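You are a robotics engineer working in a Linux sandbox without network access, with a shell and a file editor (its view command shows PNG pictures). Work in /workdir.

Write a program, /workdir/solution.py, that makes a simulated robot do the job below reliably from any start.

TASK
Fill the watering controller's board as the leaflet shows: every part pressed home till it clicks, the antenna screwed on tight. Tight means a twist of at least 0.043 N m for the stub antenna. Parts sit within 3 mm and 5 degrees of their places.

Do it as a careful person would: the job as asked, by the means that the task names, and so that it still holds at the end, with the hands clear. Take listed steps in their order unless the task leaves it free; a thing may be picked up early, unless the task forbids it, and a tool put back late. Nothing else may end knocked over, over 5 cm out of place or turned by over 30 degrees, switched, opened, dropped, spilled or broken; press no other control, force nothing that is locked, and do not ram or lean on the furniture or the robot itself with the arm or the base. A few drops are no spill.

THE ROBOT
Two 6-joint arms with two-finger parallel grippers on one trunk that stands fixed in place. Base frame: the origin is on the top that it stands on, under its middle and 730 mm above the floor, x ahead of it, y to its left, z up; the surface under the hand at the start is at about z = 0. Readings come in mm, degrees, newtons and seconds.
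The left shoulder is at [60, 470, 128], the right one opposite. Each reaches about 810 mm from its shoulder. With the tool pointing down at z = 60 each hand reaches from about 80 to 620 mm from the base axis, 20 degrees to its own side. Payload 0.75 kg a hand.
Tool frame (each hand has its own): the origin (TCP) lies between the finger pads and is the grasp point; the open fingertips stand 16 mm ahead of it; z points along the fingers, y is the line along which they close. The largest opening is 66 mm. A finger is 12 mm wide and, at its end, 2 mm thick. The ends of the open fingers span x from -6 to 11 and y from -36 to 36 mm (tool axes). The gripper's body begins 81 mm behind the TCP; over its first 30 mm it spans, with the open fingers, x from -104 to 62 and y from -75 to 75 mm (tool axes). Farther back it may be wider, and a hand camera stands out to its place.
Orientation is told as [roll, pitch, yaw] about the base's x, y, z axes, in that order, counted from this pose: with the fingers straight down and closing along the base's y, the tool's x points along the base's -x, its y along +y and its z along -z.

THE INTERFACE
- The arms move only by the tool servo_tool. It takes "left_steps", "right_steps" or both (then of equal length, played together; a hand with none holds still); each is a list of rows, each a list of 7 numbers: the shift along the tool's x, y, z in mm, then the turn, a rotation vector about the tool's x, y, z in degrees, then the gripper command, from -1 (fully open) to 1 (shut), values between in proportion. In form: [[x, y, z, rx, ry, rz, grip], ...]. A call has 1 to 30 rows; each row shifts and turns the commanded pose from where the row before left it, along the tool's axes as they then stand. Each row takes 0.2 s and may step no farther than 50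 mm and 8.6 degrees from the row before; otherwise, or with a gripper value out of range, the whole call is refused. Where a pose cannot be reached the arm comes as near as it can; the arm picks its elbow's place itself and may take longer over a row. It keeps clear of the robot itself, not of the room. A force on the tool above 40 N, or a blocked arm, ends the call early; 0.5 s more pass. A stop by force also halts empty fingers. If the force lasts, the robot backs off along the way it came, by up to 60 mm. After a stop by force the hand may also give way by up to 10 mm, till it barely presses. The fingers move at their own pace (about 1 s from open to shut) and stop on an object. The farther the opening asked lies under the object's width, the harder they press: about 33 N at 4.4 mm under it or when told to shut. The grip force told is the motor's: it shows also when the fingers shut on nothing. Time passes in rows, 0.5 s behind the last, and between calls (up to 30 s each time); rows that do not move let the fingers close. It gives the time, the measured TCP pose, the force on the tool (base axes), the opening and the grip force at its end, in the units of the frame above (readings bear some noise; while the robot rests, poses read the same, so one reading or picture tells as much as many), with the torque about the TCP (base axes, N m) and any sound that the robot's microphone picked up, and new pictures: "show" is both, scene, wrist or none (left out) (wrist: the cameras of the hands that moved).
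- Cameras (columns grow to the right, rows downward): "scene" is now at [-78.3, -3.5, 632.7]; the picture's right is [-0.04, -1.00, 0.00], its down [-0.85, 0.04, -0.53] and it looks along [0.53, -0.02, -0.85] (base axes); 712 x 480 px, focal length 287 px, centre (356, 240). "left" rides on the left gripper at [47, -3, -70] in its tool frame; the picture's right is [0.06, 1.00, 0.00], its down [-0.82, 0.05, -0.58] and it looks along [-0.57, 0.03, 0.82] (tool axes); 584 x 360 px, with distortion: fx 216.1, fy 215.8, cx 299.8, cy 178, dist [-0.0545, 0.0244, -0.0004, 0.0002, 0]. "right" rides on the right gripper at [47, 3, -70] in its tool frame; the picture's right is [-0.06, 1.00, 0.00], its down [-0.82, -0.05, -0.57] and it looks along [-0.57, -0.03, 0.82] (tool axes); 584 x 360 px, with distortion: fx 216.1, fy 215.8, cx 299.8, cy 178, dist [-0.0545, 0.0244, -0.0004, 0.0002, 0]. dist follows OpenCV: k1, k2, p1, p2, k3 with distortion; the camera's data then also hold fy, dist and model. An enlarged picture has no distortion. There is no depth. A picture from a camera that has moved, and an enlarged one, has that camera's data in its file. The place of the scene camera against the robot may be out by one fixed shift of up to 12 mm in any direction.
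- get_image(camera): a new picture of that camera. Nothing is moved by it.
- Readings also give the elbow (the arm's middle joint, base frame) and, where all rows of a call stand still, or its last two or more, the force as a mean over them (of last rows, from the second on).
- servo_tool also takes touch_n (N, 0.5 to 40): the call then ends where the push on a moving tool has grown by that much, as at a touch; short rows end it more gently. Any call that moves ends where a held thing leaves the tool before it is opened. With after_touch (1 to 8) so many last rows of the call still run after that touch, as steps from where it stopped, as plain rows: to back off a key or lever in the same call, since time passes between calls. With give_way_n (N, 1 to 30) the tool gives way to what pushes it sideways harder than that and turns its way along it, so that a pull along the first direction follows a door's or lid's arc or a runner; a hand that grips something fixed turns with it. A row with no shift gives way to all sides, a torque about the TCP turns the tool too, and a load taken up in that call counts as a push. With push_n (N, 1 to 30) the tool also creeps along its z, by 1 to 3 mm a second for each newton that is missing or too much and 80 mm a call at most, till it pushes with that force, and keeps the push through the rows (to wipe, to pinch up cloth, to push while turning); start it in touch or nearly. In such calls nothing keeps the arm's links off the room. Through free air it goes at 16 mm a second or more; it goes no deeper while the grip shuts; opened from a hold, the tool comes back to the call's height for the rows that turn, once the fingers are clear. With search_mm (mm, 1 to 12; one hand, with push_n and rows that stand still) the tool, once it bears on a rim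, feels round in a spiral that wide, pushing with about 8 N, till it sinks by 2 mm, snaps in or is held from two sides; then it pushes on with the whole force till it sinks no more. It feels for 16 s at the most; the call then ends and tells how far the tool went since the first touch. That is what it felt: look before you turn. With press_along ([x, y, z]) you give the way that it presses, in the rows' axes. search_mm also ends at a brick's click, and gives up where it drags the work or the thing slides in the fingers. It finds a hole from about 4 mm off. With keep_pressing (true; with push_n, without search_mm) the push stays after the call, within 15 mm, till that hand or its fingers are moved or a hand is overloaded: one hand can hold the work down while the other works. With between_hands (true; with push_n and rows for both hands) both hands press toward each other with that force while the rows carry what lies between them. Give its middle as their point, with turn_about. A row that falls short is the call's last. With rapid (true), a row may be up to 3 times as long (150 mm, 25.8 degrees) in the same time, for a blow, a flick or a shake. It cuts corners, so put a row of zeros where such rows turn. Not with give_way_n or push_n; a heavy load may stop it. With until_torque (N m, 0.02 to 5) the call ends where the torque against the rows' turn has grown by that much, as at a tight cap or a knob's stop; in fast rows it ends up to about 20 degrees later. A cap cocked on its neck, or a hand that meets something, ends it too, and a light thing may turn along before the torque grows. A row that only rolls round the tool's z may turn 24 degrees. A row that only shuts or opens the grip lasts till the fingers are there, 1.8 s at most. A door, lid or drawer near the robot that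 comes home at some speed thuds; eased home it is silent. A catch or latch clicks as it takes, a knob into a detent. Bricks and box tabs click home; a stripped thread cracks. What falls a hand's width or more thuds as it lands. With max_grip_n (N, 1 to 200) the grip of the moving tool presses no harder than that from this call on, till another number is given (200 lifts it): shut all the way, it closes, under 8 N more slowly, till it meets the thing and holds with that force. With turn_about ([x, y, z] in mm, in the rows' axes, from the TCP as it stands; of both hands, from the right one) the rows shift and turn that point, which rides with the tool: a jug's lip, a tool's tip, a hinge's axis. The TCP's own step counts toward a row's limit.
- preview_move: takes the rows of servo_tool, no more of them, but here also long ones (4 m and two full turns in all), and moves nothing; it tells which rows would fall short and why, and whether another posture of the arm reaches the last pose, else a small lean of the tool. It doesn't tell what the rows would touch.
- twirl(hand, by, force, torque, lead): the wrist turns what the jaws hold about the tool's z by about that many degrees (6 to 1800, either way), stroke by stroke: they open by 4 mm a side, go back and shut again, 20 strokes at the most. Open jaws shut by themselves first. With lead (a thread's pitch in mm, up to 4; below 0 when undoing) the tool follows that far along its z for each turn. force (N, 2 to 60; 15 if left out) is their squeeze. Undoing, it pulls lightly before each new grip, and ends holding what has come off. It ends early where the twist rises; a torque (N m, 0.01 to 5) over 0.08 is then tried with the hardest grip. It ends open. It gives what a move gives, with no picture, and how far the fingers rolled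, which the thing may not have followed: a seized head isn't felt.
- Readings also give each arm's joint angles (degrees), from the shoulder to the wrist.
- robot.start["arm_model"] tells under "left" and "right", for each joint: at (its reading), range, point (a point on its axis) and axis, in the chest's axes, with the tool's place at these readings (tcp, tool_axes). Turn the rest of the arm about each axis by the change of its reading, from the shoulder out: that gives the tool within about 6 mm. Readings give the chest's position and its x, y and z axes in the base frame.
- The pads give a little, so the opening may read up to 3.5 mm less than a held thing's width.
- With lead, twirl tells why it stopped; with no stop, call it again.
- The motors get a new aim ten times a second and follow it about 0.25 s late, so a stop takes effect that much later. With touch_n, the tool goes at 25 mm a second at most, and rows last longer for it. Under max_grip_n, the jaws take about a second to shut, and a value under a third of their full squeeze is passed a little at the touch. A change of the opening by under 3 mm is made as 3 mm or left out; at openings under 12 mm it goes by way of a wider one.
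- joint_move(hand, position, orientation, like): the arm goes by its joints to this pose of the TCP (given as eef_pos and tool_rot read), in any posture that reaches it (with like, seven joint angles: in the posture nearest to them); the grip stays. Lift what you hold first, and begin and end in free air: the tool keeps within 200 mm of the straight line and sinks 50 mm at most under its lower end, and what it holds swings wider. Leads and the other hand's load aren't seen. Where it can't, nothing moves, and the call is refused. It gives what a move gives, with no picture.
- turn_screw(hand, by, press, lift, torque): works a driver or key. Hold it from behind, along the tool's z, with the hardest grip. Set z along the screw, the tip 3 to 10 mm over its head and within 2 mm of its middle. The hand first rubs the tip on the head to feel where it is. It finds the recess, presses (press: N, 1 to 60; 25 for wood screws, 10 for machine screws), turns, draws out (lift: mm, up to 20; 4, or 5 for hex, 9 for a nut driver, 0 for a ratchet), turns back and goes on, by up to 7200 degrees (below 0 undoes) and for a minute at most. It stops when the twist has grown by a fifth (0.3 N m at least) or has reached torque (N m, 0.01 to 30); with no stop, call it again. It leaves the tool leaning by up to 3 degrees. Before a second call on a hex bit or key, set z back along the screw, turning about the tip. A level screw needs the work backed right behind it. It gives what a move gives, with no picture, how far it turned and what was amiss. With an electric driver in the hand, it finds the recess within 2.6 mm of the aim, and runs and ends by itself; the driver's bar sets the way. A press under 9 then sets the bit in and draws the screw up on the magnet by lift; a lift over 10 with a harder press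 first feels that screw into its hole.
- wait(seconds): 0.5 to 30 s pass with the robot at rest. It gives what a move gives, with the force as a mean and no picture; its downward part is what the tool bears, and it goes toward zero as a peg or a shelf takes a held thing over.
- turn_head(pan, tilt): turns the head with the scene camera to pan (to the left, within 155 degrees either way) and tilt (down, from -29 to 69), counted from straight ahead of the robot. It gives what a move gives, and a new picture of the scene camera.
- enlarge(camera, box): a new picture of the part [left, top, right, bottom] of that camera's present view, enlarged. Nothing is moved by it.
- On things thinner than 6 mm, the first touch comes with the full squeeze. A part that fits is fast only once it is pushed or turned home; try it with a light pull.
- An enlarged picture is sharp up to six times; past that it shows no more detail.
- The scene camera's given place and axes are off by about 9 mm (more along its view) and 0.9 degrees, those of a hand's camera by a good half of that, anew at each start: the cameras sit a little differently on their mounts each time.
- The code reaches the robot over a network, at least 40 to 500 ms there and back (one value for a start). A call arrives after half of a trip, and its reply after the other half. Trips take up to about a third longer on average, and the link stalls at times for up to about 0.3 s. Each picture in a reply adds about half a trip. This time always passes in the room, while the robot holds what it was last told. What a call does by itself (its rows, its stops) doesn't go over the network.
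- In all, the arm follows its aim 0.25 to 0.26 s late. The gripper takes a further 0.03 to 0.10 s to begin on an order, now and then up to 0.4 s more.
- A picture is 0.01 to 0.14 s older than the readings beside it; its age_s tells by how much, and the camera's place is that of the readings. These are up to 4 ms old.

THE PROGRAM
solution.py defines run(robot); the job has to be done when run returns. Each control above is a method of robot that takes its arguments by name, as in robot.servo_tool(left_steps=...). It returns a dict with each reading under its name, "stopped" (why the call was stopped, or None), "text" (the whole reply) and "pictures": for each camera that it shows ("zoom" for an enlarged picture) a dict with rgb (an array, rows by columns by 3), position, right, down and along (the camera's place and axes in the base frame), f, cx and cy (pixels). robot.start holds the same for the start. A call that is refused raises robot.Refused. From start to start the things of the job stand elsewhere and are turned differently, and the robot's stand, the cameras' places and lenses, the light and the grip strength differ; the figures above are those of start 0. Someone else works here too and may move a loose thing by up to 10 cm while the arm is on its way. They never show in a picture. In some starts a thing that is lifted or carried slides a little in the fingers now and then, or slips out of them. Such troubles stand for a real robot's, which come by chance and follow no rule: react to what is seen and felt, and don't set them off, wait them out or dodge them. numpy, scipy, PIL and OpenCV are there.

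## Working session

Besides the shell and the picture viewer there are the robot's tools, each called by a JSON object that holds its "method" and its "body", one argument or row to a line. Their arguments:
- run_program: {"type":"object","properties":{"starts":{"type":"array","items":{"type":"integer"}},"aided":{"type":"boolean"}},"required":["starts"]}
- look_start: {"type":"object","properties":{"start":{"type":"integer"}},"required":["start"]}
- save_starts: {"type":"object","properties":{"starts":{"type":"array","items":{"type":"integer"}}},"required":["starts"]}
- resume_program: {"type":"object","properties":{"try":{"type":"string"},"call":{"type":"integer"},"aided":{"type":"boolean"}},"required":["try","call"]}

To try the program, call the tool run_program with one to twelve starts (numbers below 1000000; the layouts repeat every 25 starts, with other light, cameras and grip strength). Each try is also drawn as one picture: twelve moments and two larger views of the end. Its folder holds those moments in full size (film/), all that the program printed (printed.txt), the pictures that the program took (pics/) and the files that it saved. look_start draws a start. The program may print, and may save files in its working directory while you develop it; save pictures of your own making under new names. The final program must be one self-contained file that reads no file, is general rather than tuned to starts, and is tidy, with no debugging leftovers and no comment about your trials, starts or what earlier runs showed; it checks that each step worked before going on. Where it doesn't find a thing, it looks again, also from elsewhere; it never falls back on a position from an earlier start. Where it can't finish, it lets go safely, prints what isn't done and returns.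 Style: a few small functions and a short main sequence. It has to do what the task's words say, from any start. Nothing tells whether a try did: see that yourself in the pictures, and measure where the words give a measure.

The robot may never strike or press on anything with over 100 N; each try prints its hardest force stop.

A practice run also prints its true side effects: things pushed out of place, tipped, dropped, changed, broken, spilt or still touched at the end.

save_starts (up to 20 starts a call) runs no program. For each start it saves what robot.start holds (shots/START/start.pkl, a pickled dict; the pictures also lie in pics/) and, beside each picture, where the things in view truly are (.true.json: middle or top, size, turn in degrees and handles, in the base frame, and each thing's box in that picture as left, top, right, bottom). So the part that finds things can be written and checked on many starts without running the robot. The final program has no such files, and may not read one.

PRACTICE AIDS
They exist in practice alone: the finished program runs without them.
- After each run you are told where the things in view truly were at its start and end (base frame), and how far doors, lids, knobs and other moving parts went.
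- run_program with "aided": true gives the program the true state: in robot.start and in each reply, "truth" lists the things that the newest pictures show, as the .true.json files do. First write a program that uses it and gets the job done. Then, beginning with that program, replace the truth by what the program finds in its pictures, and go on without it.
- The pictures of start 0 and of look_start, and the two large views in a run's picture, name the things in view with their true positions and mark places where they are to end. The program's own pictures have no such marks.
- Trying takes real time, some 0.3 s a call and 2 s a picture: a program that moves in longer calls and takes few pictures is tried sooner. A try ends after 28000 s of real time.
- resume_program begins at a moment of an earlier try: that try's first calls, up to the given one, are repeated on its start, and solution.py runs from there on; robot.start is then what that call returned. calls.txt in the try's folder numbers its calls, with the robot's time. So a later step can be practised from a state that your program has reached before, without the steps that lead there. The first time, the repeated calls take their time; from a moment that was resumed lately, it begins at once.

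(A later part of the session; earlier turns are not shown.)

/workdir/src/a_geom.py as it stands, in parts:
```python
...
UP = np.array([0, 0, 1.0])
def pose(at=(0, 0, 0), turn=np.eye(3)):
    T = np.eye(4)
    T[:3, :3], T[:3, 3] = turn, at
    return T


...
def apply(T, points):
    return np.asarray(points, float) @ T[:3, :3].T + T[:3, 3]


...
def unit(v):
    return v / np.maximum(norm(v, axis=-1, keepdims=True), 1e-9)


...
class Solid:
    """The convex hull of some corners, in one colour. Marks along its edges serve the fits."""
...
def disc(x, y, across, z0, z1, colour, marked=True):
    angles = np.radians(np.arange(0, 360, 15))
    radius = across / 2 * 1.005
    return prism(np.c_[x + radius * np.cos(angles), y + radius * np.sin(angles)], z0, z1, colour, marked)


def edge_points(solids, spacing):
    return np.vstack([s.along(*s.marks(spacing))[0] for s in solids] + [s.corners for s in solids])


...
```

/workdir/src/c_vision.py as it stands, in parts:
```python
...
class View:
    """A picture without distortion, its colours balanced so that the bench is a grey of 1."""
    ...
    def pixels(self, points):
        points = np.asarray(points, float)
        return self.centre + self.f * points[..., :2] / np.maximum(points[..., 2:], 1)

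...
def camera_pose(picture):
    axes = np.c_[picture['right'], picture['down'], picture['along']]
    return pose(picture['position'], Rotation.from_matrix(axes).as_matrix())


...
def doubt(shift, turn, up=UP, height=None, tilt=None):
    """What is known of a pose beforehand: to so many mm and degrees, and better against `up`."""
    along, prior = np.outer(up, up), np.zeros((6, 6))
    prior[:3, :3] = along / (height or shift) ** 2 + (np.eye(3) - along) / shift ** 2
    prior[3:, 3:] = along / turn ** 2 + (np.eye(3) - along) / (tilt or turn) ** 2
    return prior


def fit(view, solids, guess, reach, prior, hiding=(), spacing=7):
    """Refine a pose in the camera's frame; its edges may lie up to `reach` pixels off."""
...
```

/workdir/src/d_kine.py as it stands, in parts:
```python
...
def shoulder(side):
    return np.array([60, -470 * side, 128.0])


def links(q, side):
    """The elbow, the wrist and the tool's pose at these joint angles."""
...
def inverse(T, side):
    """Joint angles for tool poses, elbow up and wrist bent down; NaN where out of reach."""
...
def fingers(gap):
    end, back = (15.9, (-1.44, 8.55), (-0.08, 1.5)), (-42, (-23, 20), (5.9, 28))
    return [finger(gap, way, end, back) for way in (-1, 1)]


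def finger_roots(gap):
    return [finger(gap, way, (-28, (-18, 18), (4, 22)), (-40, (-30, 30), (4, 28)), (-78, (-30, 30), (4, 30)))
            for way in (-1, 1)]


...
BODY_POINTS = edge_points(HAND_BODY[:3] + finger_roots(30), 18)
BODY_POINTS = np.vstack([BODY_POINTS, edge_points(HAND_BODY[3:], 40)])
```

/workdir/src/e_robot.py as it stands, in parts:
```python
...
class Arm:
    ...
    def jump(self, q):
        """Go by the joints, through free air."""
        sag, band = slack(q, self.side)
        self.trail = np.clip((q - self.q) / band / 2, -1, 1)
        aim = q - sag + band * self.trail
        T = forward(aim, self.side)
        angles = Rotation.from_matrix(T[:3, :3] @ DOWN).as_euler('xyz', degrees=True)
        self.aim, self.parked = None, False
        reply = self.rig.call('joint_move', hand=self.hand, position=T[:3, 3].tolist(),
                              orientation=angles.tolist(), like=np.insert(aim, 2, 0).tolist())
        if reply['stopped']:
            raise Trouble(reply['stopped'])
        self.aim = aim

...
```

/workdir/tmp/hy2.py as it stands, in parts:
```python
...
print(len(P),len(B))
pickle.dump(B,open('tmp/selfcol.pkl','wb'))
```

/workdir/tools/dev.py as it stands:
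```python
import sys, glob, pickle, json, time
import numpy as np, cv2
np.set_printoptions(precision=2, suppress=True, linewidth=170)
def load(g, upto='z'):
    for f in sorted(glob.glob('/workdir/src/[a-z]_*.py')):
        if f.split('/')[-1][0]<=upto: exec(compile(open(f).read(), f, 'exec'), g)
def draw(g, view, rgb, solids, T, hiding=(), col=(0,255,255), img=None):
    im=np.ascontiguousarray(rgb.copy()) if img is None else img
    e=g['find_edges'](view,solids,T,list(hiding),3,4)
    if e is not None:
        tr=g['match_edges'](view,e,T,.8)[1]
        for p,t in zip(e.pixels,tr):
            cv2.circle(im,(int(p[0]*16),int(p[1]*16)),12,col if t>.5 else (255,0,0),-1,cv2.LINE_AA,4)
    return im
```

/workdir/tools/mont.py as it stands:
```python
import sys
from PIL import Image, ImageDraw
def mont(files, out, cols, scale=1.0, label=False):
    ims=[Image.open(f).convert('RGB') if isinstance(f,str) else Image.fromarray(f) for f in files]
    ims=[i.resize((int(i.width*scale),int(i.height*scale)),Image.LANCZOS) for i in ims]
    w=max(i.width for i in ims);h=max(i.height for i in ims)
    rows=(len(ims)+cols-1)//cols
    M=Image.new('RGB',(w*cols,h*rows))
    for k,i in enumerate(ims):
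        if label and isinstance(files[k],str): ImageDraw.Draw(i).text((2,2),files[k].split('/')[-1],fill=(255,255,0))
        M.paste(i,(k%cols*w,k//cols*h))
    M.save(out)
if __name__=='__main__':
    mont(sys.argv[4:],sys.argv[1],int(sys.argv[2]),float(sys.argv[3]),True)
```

```bash
cd /workdir && cat > tmp/sc.py <<'E'
import sys,re; sys.path.insert(0,'tools')
from dev import *
load(globals(),'e')
B=pickle.load(open('tmp/selfcol.pkl','rb')); print(len(B))
pts=np.vstack([BODY_POINTS,edge_points(fingers(66)+finger_roots(66),12)])
R=[]
for s,T,T0,row in B:
    if row<2: continue
    q=inverse(T,s); e,w,_=links(q,s); P=apply(T,pts); o=shoulder(s)
    u=unit(e-o); t=np.clip((P-o)@u,0,306); d=norm(P-o-t[:,None]*u,axis=1); i=d.argmin()
    lo=P[:,2]<128; r=norm((P-o)[:,:2],axis=1); j=np.where(lo,r,999).argmin()
    R.append(np.r_[d[i],t[i],pts[i],r[j],P[j,2],q[[1,2,3,4]],norm((T[:3,3]-o)[:2])])
R=np.array(R); R=R[np.argsort(-R[:,0])]
np.set_printoptions(precision=0)
print(R[:22]); print(R[22::8])
E
python tmp/sc.py
```

```text
207
[[ 123.   55.   64.  -16.  -66.  106.   60.    1.  136.   -9.   86.  136.]
 [ 121.    1.   30.   61.  -40.  103.   26.    8.  138.    3.   75.  136.]
 [ 118.    0.  -30.   61.  -40.  110.   86.    1.  141.    3.   69.  144.]
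 [ 115.   29.   64.   16.  -66.  109.   58.    0.  140.   -9.   81.  128.]
 [ 114.    0.   30.   61.  -40.   97.   20.    3.  143.   -2.   71.  127.]
 [ 113.   29.  -10.  -76.  -76.  106.   35.   -1.  142.  -13.   73.  144.]
 [ 111.    0.   30.  -63.  -78.  109.  107.  -21.  153.   -0.   48.  170.]
 [ 111.    0.  -30.  -61.  -40.  104.   91.   -8.  144.    1.   65.  153.]
 [ 110.   84.   39.   30. -235.  106.   84.  -19.  159.   41.   36.  204.]
 [ 110.   24.   30.   61.  -40.  110.   73.   -1.  137.   12.   84.  144.]
 [ 109.    0.  -21.   76.  -88.  103.   90.   -5.  149.   28.   58.  170.]
 [ 109.    0.   30.  -63.  -78.  103.   61.  -19.  154.   -9.   49.  162.]
 [ 108.   23.  -30.   61.  -40.  104.   61.    1.  137.    2.   83.  136.]
 [ 108.    0.   30.   63.  -78.  106.   89.  -23.  153.   18.   52.  170.]
 [ 108.   15.  -21.  -76.  -76.  108.  102.   -8.  143.    6.   68.  153.]
 [ 107.   12.   64.   16.  -66.  103.   19.   -1.  143.   11.   74.  127.]
 [ 107.    0.   30.  -63.  -78.  106.  114.  -27.  154.   -1.   48.  170.]
 [ 107.   25.   30.  -61.  -40.   98.   75.   -3.  138.   -2.   85.  128.]
 [ 107.   15.   64.    8.  -66.   95.   13.    4.  143.  -13.   76.  119.]
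 [ 106.    0.   30.   63.  -72.  103.   91.  -10.  149.  -24.   64.  153.]
 [ 105.    0.   10.  -76.  -76.  104.  109.  -11.  148.    6.   55.  162.]
 [ 105.    9.   64.  -16.  -95.  108.  101.  -22.  153.  -38.   65.  178.]]
[[ 105.    0.   21.  -76.  -88.  105.  115.  -23.  152.   -0.   50.  170.]
 [ 103.    0.   30.   63.  -78.  103.  118.  -25.  153.   -1.   52.  162.]
 [ 101.    0.   21.  -76.  -88.  101.  127.  -21.  151.   -0.   50.  178.]
 [  99.    0.   21.   76.  -76.   97.  109.  -14.  150.   -0.   54.  162.]
 [  96.    0.   30.   63.  -72.   97.  118.  -29.  151.   -0.   58.  161.]
 [  95.    0.   21.   76. -101.   94.  105.  -21.  156.    0.   45.  162.]
 [  94.    0.   21.  -76.  -88.   94.  118.  -24.  152.    0.   52.  170.]
 [  93.    4.  -21.  -76.  -76.   98.  117.  -13.  149.  -29.   68.  161.]
 [  92.    0.  -21.   76. -101.   92.  111.  -20.  154.   -0.   46.  170.]
 [  91.    0.   21.   76.  -88.   91.  123.  -23.  153.    0.   50.  170.]
 [  90.    0.   30.   62.  -59.   90.  126.  -32.  151.    0.   61.  153.]
 [  88.    0.  -21.  -76.  -76.   92.  125.  -28.  152.   -0.   56.  162.]
 [  86.    0.   10.   76. -101.   86.  119.  -21.  156.    0.   45.  162.]
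 [  84.    0.   21.   76.  -88.   84.  119.  -26.  153.    0.   53.  161.]
 [  83.    0.  -21.   76.  -76.   83.  124.  -27.  153.    0.   54.  162.]
 [  83.    0.  -21.   76. -101.   83.  116.  -23.  155.   -0.   48.  162.]
 [  80.    0.   30.   61.  -46.   79.  110.  -19.  151.   22.   70.  136.]
 [  78.    0. -106.   26.  -98.   92.  119.  -28.  155.    0.   53.  153.]
 [  74.    0.   64.   16.  -66.   70.  106.  -11.  153.   -4.   64.  102.]
 [  71.   25. -111.   26. -105.  105.   93.  -20.  150.   -4.   61.  144.]
 [  66.    0.   64.  -16.  -73.   66.  121.  -37.  157.   -0.   60.  127.]
 [  62.   11. -116.  -26. -112.  102.  124.  -32.  155.    2.   52.  162.]
 [  55.    0. -116.  -17. -112.   49.  105.  -37.  161.   -5.   30.  204.]
 [  22.   11. -116.   26. -112.   91.  119.  -31.  158.   -0.   52.  136.]]
```

```bash
cd /workdir && grep -n "terminal" runs/014_start26/log.txt | grep -v "TROUBLE\|=====" | awk '{print $1,$3,$4,$6,$(NF-4),$(NF-3),$NF}' | head -24; python - <<'E'
import sys; sys.path.insert(0,'tools')
from dev import *
load(globals(),'e')
for f in sorted(glob.glob('runs/014_start2?/v*.pkl')):
    d=pickle.load(open(f,'rb'))
    if d['name']=='terminal block' and d['tag'] in('sight','held'):
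        eye=inv(d['pose'])[:3,3]-[0,0,12]
        if d['tag']=='held' or eye[1]>0: print(f[-16:],d['tag'],unit(eye).round(1),end='; ')
E
```

```text
33:49 found terminal [ -197.6 17.5] 609.24
34:49 found terminal [454.8 -6.4 17.5] 576.69
35:49 found terminal [ -126.6 17.5] 552.65
36:49 found terminal [399.2 -86.5 17.4] 538.63
42:51 sight terminal 0.88 tilt 89.85 #1
45:55 sight terminal 0.87 tilt 89.86 #2
48:59 sight terminal 0.88 tilt 89.83 #3
51:63 sight terminal 0.87 tilt 89.77 #4
54:67 sight terminal 0.88 tilt 89.81 #5
57:71 sight terminal 0.88 tilt 89.76 #6
60:75 sight terminal 0.87 tilt 89.76 #7
63:79 sight terminal 0.88 tilt 89.77 #8
66:83 sight terminal 0.88 tilt 89.83 #9
69:87 sight terminal 0.88 tilt 89.69 #10
72:91 sight terminal 0.88 tilt 89.78 #11
75:95 sight terminal 0.88 tilt 89.77 #12
78:99 sight terminal 0.87 tilt 89.82 #13
81:103 sight terminal 0.87 tilt 89.77 #14
84:107 sight terminal 0.88 tilt 89.77 #15
87:111 sight terminal 0.88 tilt 89.76 #16
90:115 sight terminal 0.88 tilt 89.83 #17
93:119 sight terminal 0.88 tilt 89.91 #18
96:123 sight terminal 0.88 tilt 89.75 #19
99:127 sight terminal 0.88 tilt 89.70 #20
start28/v004.pkl held [-0.1 -0.4  0.9]; start28/v005.pkl held [-0.1 -0.4  0.9]; start28/v007.pkl held [-0.1 -0.4  0.9]; start28/v009.pkl held [-0.1 -0.4  0.9]; start28/v011.pkl held [-0.1 -0.3  0.9]; 
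```

```bash
cd /workdir && cat > tmp/crop.py <<'E'
import sys; sys.path.insert(0,'tools')
from dev import *
from mont import mont
load(globals(),'e')
def crop(f,rad=22,size=260,mid=(0,0,8),over=None):
    d=pickle.load(open(f,'rb')); rgb=cv2.imdecode(d['pic']['rgb'],1); v=View(dict(d['pic'],rgb=rgb),d['grey'])
    p=apply(d['pose'],mid); c=v.pixels(p); r=rad*v.f/p[2]; k=size/2/r
    M=np.array([[k,0,size/2-k*c[0]],[0,k,size/2-k*c[1]]])
    return cv2.warpAffine(rgb,M,(size,size),flags=cv2.INTER_CUBIC)
if __name__=='__main__':
    ims=[crop(f'runs/{a.split(":")[0]}/v{int(a.split(":")[1]):03d}.pkl',float(sys.argv[1])) for a in sys.argv[2:]]
    mont(ims,'tmp/a.png',5)
E
grep -n "knob" runs/014_start26/log.txt | cut -c1-170 | head -24; python tmp/crop.py 22 014_start28:{177,178,179,186,188,192,194,195,196,197}
```

```text
40:49 64s found knob [444.6  79.6  19.6] 0.75 0.60 158.51
598:709 1193s ===== knob [ 82. -68.] [444.6  79.6  19.6]
600:712 1208s sight knob 0.59 105.50 moved [-0.1  3.  -4.1] 15.60 tilt 15.23 drop -6.25 #195
602:715 1222s sight knob 0.75 225.13 moved [-0.   0.2 -2.9] 16.74 tilt 0.36 drop -7.00 #196
604:718 1235s sight knob 0.69 252.83 moved [-2.  -2.8  0.5] 1.16 tilt 1.53 drop -6.50 #197
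611:732 1264s ===== knob [ 82. -68.] [102.   0.   8.]
613:736 1280s sight knob 0.37 66.92 moved [  5.6 -11.5   4.1] 89.99 tilt 85.80 drop 1.75 #200
614:739 1293s sight knob 0.64 225.12 moved [-0.5  2.5  0.5] 150.00 tilt 1.02 drop 0.25 #201
616:742 1304s sight knob 0.50 108.73 moved [  3.6 -12.1   3.5] 134.82 tilt 74.43 drop 0.00 #202
617:745 1317s sight knob 0.70 171.54 moved [-2.8 11.5 -2.8] 134.84 tilt 0.74 drop 0.75 #203
619:748 1330s sight knob 0.49 110.23 moved [  2.7 -10.9   2.8] 135.43 tilt 74.73 drop -0.50 #204
620:751 1343s sight knob 0.70 159.79 moved [-4.8 10.  -6.2] 135.50 tilt 0.63 drop -3.00 #205
622:754 1357s sight knob 0.43 91.02 moved [ 4.8 -8.3  1. ] 122.41 tilt 112.82 drop -2.75 #206
623:757 1370s sight knob 0.62 122.22 moved [ 0.7  0.3 -1.3] 0.37 tilt 0.58 drop -1.25 #207
625:760 1384s sight knob 0.50 97.57 moved [ 2.9 -8.7  2.1] 134.81 tilt 73.19 drop -1.50 #208
626:763 1396s sight knob 0.66 155.14 moved [-4.1  8.3 -7.1] 135.04 tilt 0.08 drop -3.50 #209
628:767 1412s sight knob 0.35 67.15 moved [  6.2 -10.5   4.9] 137.53 tilt 84.77 drop 2.50 #210
629:770 1426s sight knob 0.65 241.43 moved [ 2.8  0.7 -0. ] 3.02 tilt 2.95 drop -0.50 #211
630:770 1426s TROUBLE no steady view of the knob
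631:772 1429s ===== knob [ 82. -68.] [102.5   1.8   8.7]
633:775 1440s sight knob 0.45 84.96 moved [ 3.1 -9.7  5.8] 140.98 tilt 83.19 drop 3.75 #212
634:778 1452s sight knob 0.59 199.26 moved [-1.2  8.1  1. ] 141.75 tilt 4.26 drop 2.75 #213
635:780 1459s sight knob 0.50 67.86 moved [-2.   2.2 -0.9] 5.97 tilt 3.43 drop -0.75 #214
637:783 1472s sight knob 0.35 75.53 moved [ 2.8 -9.8  3.4] 127.97 tilt 125.35 drop -0.50 #215
```

View /workdir/tmp/a.png

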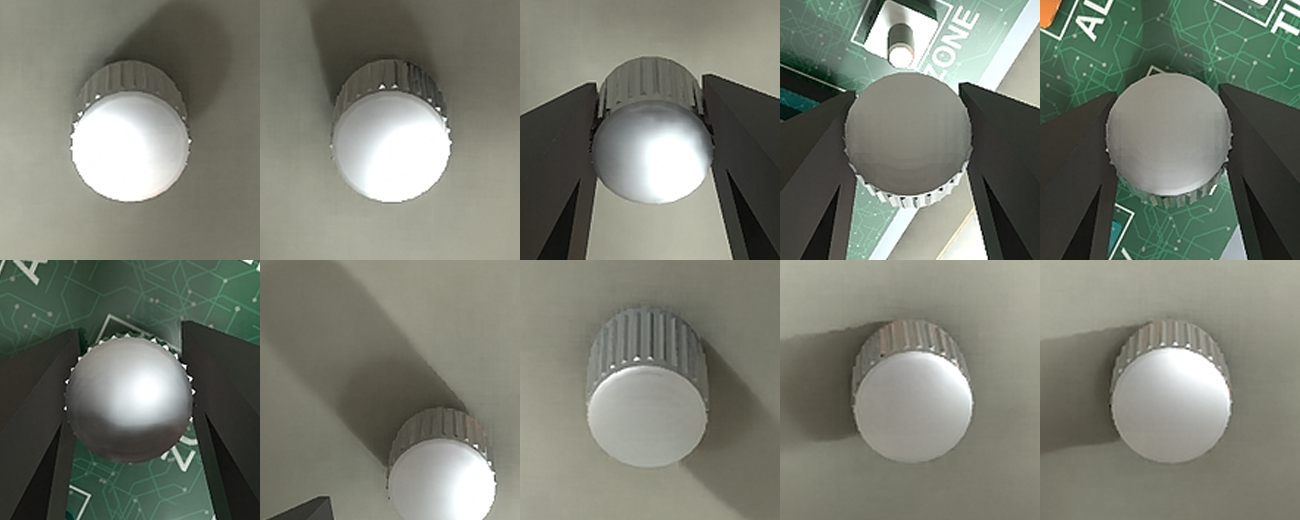

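```bash
cd /workdir && cat > tmp/t_knob.py <<'E'
import sys; sys.path.insert(0,'tools')
from dev import *
from mont import mont
load(globals(),'h')
def get(f):
    d=pickle.load(open(f,'rb')); rgb=cv2.imdecode(d['pic']['rgb'],1); return d,View(dict(d['pic'],rgb=rgb),d['grey'])
fs=[f for f in sorted(glob.glob('runs/014_start2?/v*.pkl'))]
D=[]
for f in fs:
    d=pickle.load(open(f,'rb'))
    if d['name']=='knob' and d['tag']=='sight': D.append(f)
print(len(D))
def shape(dt,dw,h,z0=0.3):
    return Solid(np.vstack([disc(0,0,dw,z0,h-1,'x').corners,disc(0,0,dt,h-1,h,'x').corners]),'shade')
if __name__=='__main__':
  for dt,dw,h in ((18,18.6,16),(18,18.2,16),(17.6,18.4,16),(18,19,16)):
    sol=[shape(dt,dw,h),disc(0,0,dt-.1,h,h+.02,'plain',False)]
    out=[]
    for f in D:
        d,v=get(f); cam,mount,gap=list(d['cams'].values())[-1]
        W=cam@d['pose']
        if W[2,2]<.95: continue
        g=0 if W[0,3]<130 else 11
        ray=unit(apply(W,(0,0,12))-cam[:3,3]); p=cam[:3,3]+ray*(g+12-cam[2,3])/ray[2]
        T=inv(cam)@pose(p-12*UP)
        r=fit(v,sol,T,8,doubt(5,15,cam[2,:3],6,3),[],3)
        W=cam@r.pose; out.append([g,*W[:3,3]-g*UP,np.degrees(np.arccos(W[2,2])),r.score])
    out=np.array(out); print(dt,dw,h,'mat z',out[out[:,0]>0,3].mean().round(2),out[out[:,0]>0,3].std().round(2),'table z',np.median(out[out[:,0]==0,3]).round(2),'score',out[:,5].mean().round(3))
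  print(out[::2])
E
python tmp/t_knob.py
```

```text
188
18 18.6 16 mat z -1.06 0.5 table z -0.31 score 0.697
18 18.2 16 mat z -0.3 0.52 table z 0.28 score 0.689
17.6 18.4 16 mat z 0.99 0.45 table z 1.37 score 0.692
18 19 16 mat z -2.06 0.41 table z -1.35 score 0.684
[[  11.    443.78   80.84   -1.64    2.2     0.6 ]
 [  11.    443.23   80.29   -2.94    2.09    0.66]
 [   0.    100.41    2.13   -1.29    1.92    0.72]
 [   0.    100.6     1.15   -1.21    1.72    0.61]
 [   0.    100.28    3.44   -2.72    1.52    0.75]
 [   0.    101.66    1.07   -1.05    1.      0.54]
 [   0.    100.6     1.51   -1.24    1.76    0.63]
 [   0.    100.51    1.43   -1.3     1.87    0.62]
 [   0.     99.99    3.41   -2.49    1.56    0.74]
 [   0.    100.47    3.13   -1.86    1.7     0.73]
 [   0.    100.44    1.54   -1.22    2.14    0.67]
 [   0.    100.86    2.66   -0.5     1.6     0.63]
 [   0.    100.37    0.11   -0.17    1.93    0.6 ]
 [   0.    100.49    1.37   -1.68    1.99    0.68]
 [   0.    100.09    3.4    -2.62    1.48    0.75]
 [   0.    100.      3.59   -2.42    1.56    0.73]
 [   0.    100.25    3.5    -2.39    1.49    0.75]
 [   0.    100.42    3.16   -2.38    1.71    0.74]
 [   0.    100.09    3.3    -2.6     1.54    0.75]
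 [   0.    100.33    2.01   -1.3     1.94    0.73]
 [   0.    100.43    1.44   -1.84    2.07    0.67]
 [   0.    101.61    1.01   -0.81    1.13    0.55]
 [   0.    100.22    2.35   -1.17    2.17    0.7 ]
 [   0.    100.09    3.6    -2.3     1.66    0.75]
 [   0.    100.47    1.45   -1.5     1.92    0.67]
 [   0.    100.94    1.58   -0.65    1.52    0.63]
 [   0.    100.56    2.35   -1.39    1.68    0.75]
 [   0.    100.62    1.84   -0.87    1.57    0.64]
 [   0.    100.4     1.24   -1.34    1.66    0.65]
 [   0.    100.49    1.41   -1.49    1.84    0.69]
 [   0.    100.1     2.23   -1.42    1.81    0.75]
 [   0.    100.37    3.07   -1.7     1.72    0.72]
 [   0.    100.33    3.02   -1.54    1.77    0.74]
 [   0.    100.46    2.38   -1.18    1.91    0.74]
 [   0.    100.52    0.43    0.28    2.01    0.57]
 [   0.    100.55    0.24    0.33    1.62    0.57]
 [   0.    100.1     0.      0.33    2.2     0.57]
 [   0.    102.68    1.67   -1.33    2.37    0.49]
 [  11.    282.61 -241.39   -1.62    2.04    0.73]
 [  11.    431.62 -158.13   -1.65    1.7     0.74]
 [  11.    395.99 -273.48   -1.51    1.7     0.72]
 [  11.    396.75 -271.41   -1.91    1.73    0.76]
 [  11.    395.94 -270.35   -2.64    1.57    0.68]
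 [  11.    396.01 -270.65   -2.23    1.64    0.66]
 [  11.    396.95 -271.11   -2.2     1.74    0.75]
 [  11.    396.07 -270.49   -2.28    1.63    0.68]]
```

```bash
cd /workdir && python tools/mont.py tmp/a.png 4 0.6 runs/014_start26/v{195,200,201,202,206,207,210,211}.jpg; sed -n 598,612p runs/014_start26/log.txt | cut -c1-200
```

```text
709 1193s ===== knob [ 82. -68.] [444.6  79.6  19.6]
709 1193s plan left 940 19.40 lean 10.75 10.00 to [102.   0.   0.] 0.00 cost 6.50
712 1208s sight knob 0.59 105.50 moved [-0.1  3.  -4.1] 15.60 tilt 15.23 drop -6.25 #195
712 1208s plan left 510 19.40 lean 5.23 10.00 to [102.   0.   0.] 0.00 cost 8.90
715 1222s sight knob 0.75 225.13 moved [-0.   0.2 -2.9] 16.74 tilt 0.36 drop -7.00 #196
715 1222s plan left 939 19.40 lean 0.36 0.00 to [102.   0.   0.] 0.00 cost 9.36
718 1235s sight knob 0.69 252.83 moved [-2.  -2.8  0.5] 1.16 tilt 1.53 drop -6.50 #197
718 1235s plan left 939 19.40 lean 1.53 0.00 to [102.   0.   0.] 0.00 cost 7.68
722 1245s at part [-1.1  0.5 -1.1]
723 1246s gripped 16.70 19.40 [-1.2  0.5 -2.4]
725 1248s held 0.63 [-0.7 -0.1 -2.6 -0.6 -1.9  0.3] gap 16.70 #198
728 1258s held 0.49 [-0.   0.1  0.6  0.3  3.1  0.3] gap 16.70 #199
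730 1262s put [ 1.  -0.2  1.8 -0.  -0.4  0.2] [ 0.2 -2.4  4.8]
732 1264s ===== knob [ 82. -68.] [102.   0.   8.]
732 1264s plan right 936 19.40 lean 0.00 0.00 to [198.9 -96.7  31.5] 0.00 cost 0.27
```

View /workdir/tmp/a.png

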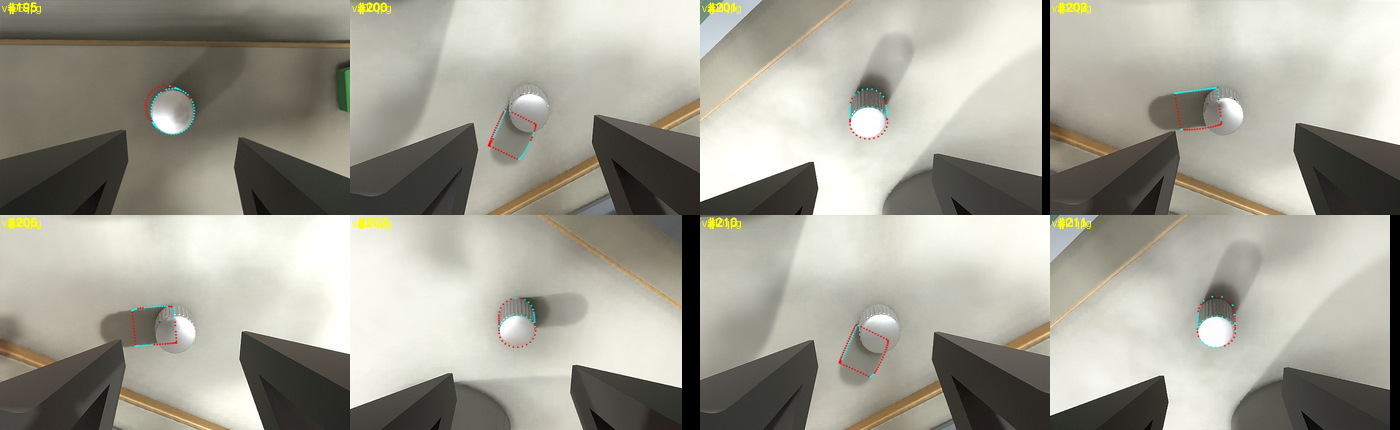

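```bash
cd /workdir && grep -h "found knob" runs/015*/log.txt runs/014*/log.txt | cut -c1-90 | head -12; cat tools/shapefit.py | head -30; cat tmp/t_survey.py; cat > tmp/kc.py <<'E'
import sys,re; sys.path.insert(0,'tools')
from dev import *
from mont import mont
load(globals(),'e')
ims=[]
for run in ('015_start6','015_start9','015_start21','014_start26','014_start28'):
    L=open(f'runs/{run}/log.txt').read().split('\n')
    b0=np.array(re.findall(r'-?\d+\.?\d*',[l for l in L if ' board ' in l][0].split('[')[1]),float)
    for l in [l for l in L if 'found knob' in l][:2]:
        p=np.array(re.findall(r'-?\d+\.?\d*',l.split('[')[1].split(']')[0]),float)+(b0[2]-24)*UP
        best=None
        for f in sorted(glob.glob(f'runs/{run}/pics/0[45]*_zoom.json')):
            j=json.load(open(f))
            if j['position'][2]<500 or j['f']>1130: continue
            c=apply(inv(camera_pose(j)),p); px=np.array([j['cx'],j['cy']])+j['f']*c[:2]/c[2]; m=abs(px/[712,480]-.5).max()
            if best is None or m<best[0]: best=(m,f,px)
        im=cv2.imread(best[1].replace('json','png'))[...,::-1]; k=3
        ims.append(cv2.warpAffine(im,np.array([[k,0,130-k*best[2][0]],[0,k,130-k*best[2][1]]]),(260,260),flags=cv2.INTER_CUBIC))
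mont(ims,'tmp/a.png',5)
E
python tmp/kc.py
```

```text
49 61s found knob [ 448.1 -308.8   19.4] 1.82 0.58 143.49
49 61s found knob [467.5 -26.5  19.5] 2.29 0.59 141.20
49 60s found knob [466.7  86.6  19.4] 0.62 0.68 206.77
49 60s found knob [ 490.  -283.4   19.3] 0.71 0.60 173.23
52 69s found knob [478.   22.1  19.7] 2.67 0.51 127.68
49 64s found knob [444.6  79.6  19.6] 0.75 0.60 158.51
848 1712s found knob [102.    2.2   8.2] 0.75 0.68 148.53
945 2078s found knob [102.1   2.2   8.2] 0.85 0.63 139.61
1045 2471s found knob [102.    2.2   8.4] 1.74 0.65 142.90
1078 2577s found knob [102.1   2.2   8.2] 0.83 0.63 140.06
1107 2656s found knob [101.9   2.2   8.4] 1.71 0.68 147.45
1142 2780s found knob [102.    2.1   8.4] 1.74 0.66 142.94
def B(*p,c,r=0,free='xywdh',m=True): return dict(k='b',p=list(map(float,p)),c=c,r=r,free=free,m=m)
def Dc(*p,c,free='xywh',m=True): return dict(k='d',p=[p[0],p[1],p[2],0,p[3],p[4]],c=c,free=free,m=m)
def mk(d,p=None):
    p=p if p is not None else d['p']
    return box(*p,d['c'],d['r'],d['m']) if d['k']=='b' else disc(p[0],p[1],p[2],p[4],p[5],d['c'],d['m'])
def shapefit(model,views,poses,iters=6,hid=None):
    for it in range(iters):
        solids=[mk(d) for d in model]
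        idx=[(k,'xywdlh'.index(ch)) for k,d in enumerate(model) for ch in d['free']]
        n=len(idx); H=np.eye(n)*.3; g=np.zeros(n); sc=[]
        for i,v in enumerate(views):
            h=hid[i] if hid else []
            f=fit(v,solids,poses[i],6,doubt(5,5),h,4); poses[i]=T=f.pose; sc.append(f.score)
            blur=max(4-it,1)
            e=find_edges(v,solids,T,h,max(8-it,3),4)
            if e is None or f.score<.2: continue
            miss,tr,J=match_edges(v,e,T,blur)
            w=tr*e.weight/(1+(miss/blur)**2)
            Jp=np.zeros((len(miss),n))
            for j,(k,a) in enumerate(idx):
                rows=e.source[:,0]==k
                if not rows.any(): continue
                p=list(model[k]['p']); p[a]+=.01
                s2=object.__new__(Solid); s2.ends=solids[k].ends; s2.corners=mk(model[k],p).corners
                d=(s2.along(e.source[rows,1].astype(int),e.source[rows,2])[0]-e.points[rows])/.01
                Jp[rows,j]=((d@T[:3,:3].T)*J[rows,:3]).sum(1)
            A=J.T@(J*w[:,None])+np.eye(6)*1e-3; C=J.T@(Jp*w[:,None])
            H+=Jp.T@(Jp*w[:,None])-C.T@inv(A)@C; g+=Jp.T@(w*miss)-C.T@inv(A)@(J.T@(w*miss))
        st=np.linalg.solve(H,g)
        for j,(k,a) in enumerate(idx): model[k]['p'][a]+=st[j]
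import sys; sys.path.insert(0,'tools')
from dev import *
from mont import mont
load(globals(),'g'); exec(open('tools/shapefit.py').read())
for st in map(int,sys.argv[1].split(',')):
    LEFT={}; P=data(st); g=P['greys']['scene']; t0=time.time(); cam=P['scene']
    mat=find_mat(View(P['whole'],g),cam,P['board']); print('START',st,end=' ')
    views=[View(o['pic'],g) for o in P['out'][:6]]
    places=[p for v in views for p in spots(v,cam,mat,P['board']) if best_view(views,cam,p) is v]
    wanted=[n for n,k in KINDS.items() for _ in k.seats if n!='antenna']+['holder']
    parts=identify(views,cam,mat,places,wanted,[],lying_poses)
    print(len(places),len(parts),round(time.time()-t0),'s',{k[:4]:v for k,v in LEFT.items()},{x.name[:4]:round(x.info[0]) for x in parts if x.name[:4] in('wire','soil','alar')})
    for t in P['truth'][1:]:
        name=NAMES[t['name']]; p=apply(P['W'],t['centre']); c=[x for x in parts if x.name==name]
        if not c: print('  MISSING',name); continue
        x=min(c,key=lambda x:norm(x.middle-p)); Tw=inv(P['W'])@x.pose; tilt=np.degrees(np.arccos(Tw[2,2])); dy=(np.degrees(np.arctan2(Tw[1,0],Tw[0,0]))-t['yaw']+180)%360-180
        if norm(x.middle-p)>6 or abs(tilt-t['tilt'])>8 or (t['tilt']<20 and abs(dy)>8) or x.info[1]<.55: print('  ',name,x.middle-p,round(dy),round(tilt),t['tilt'],np.array(x.info))
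    print('  ',[(x.name[:4],x.middle.round().astype(int).tolist(),round(x.info[0]),round(float(x.info[1]),2)) for x in parts if x.name in('knob',)])
```

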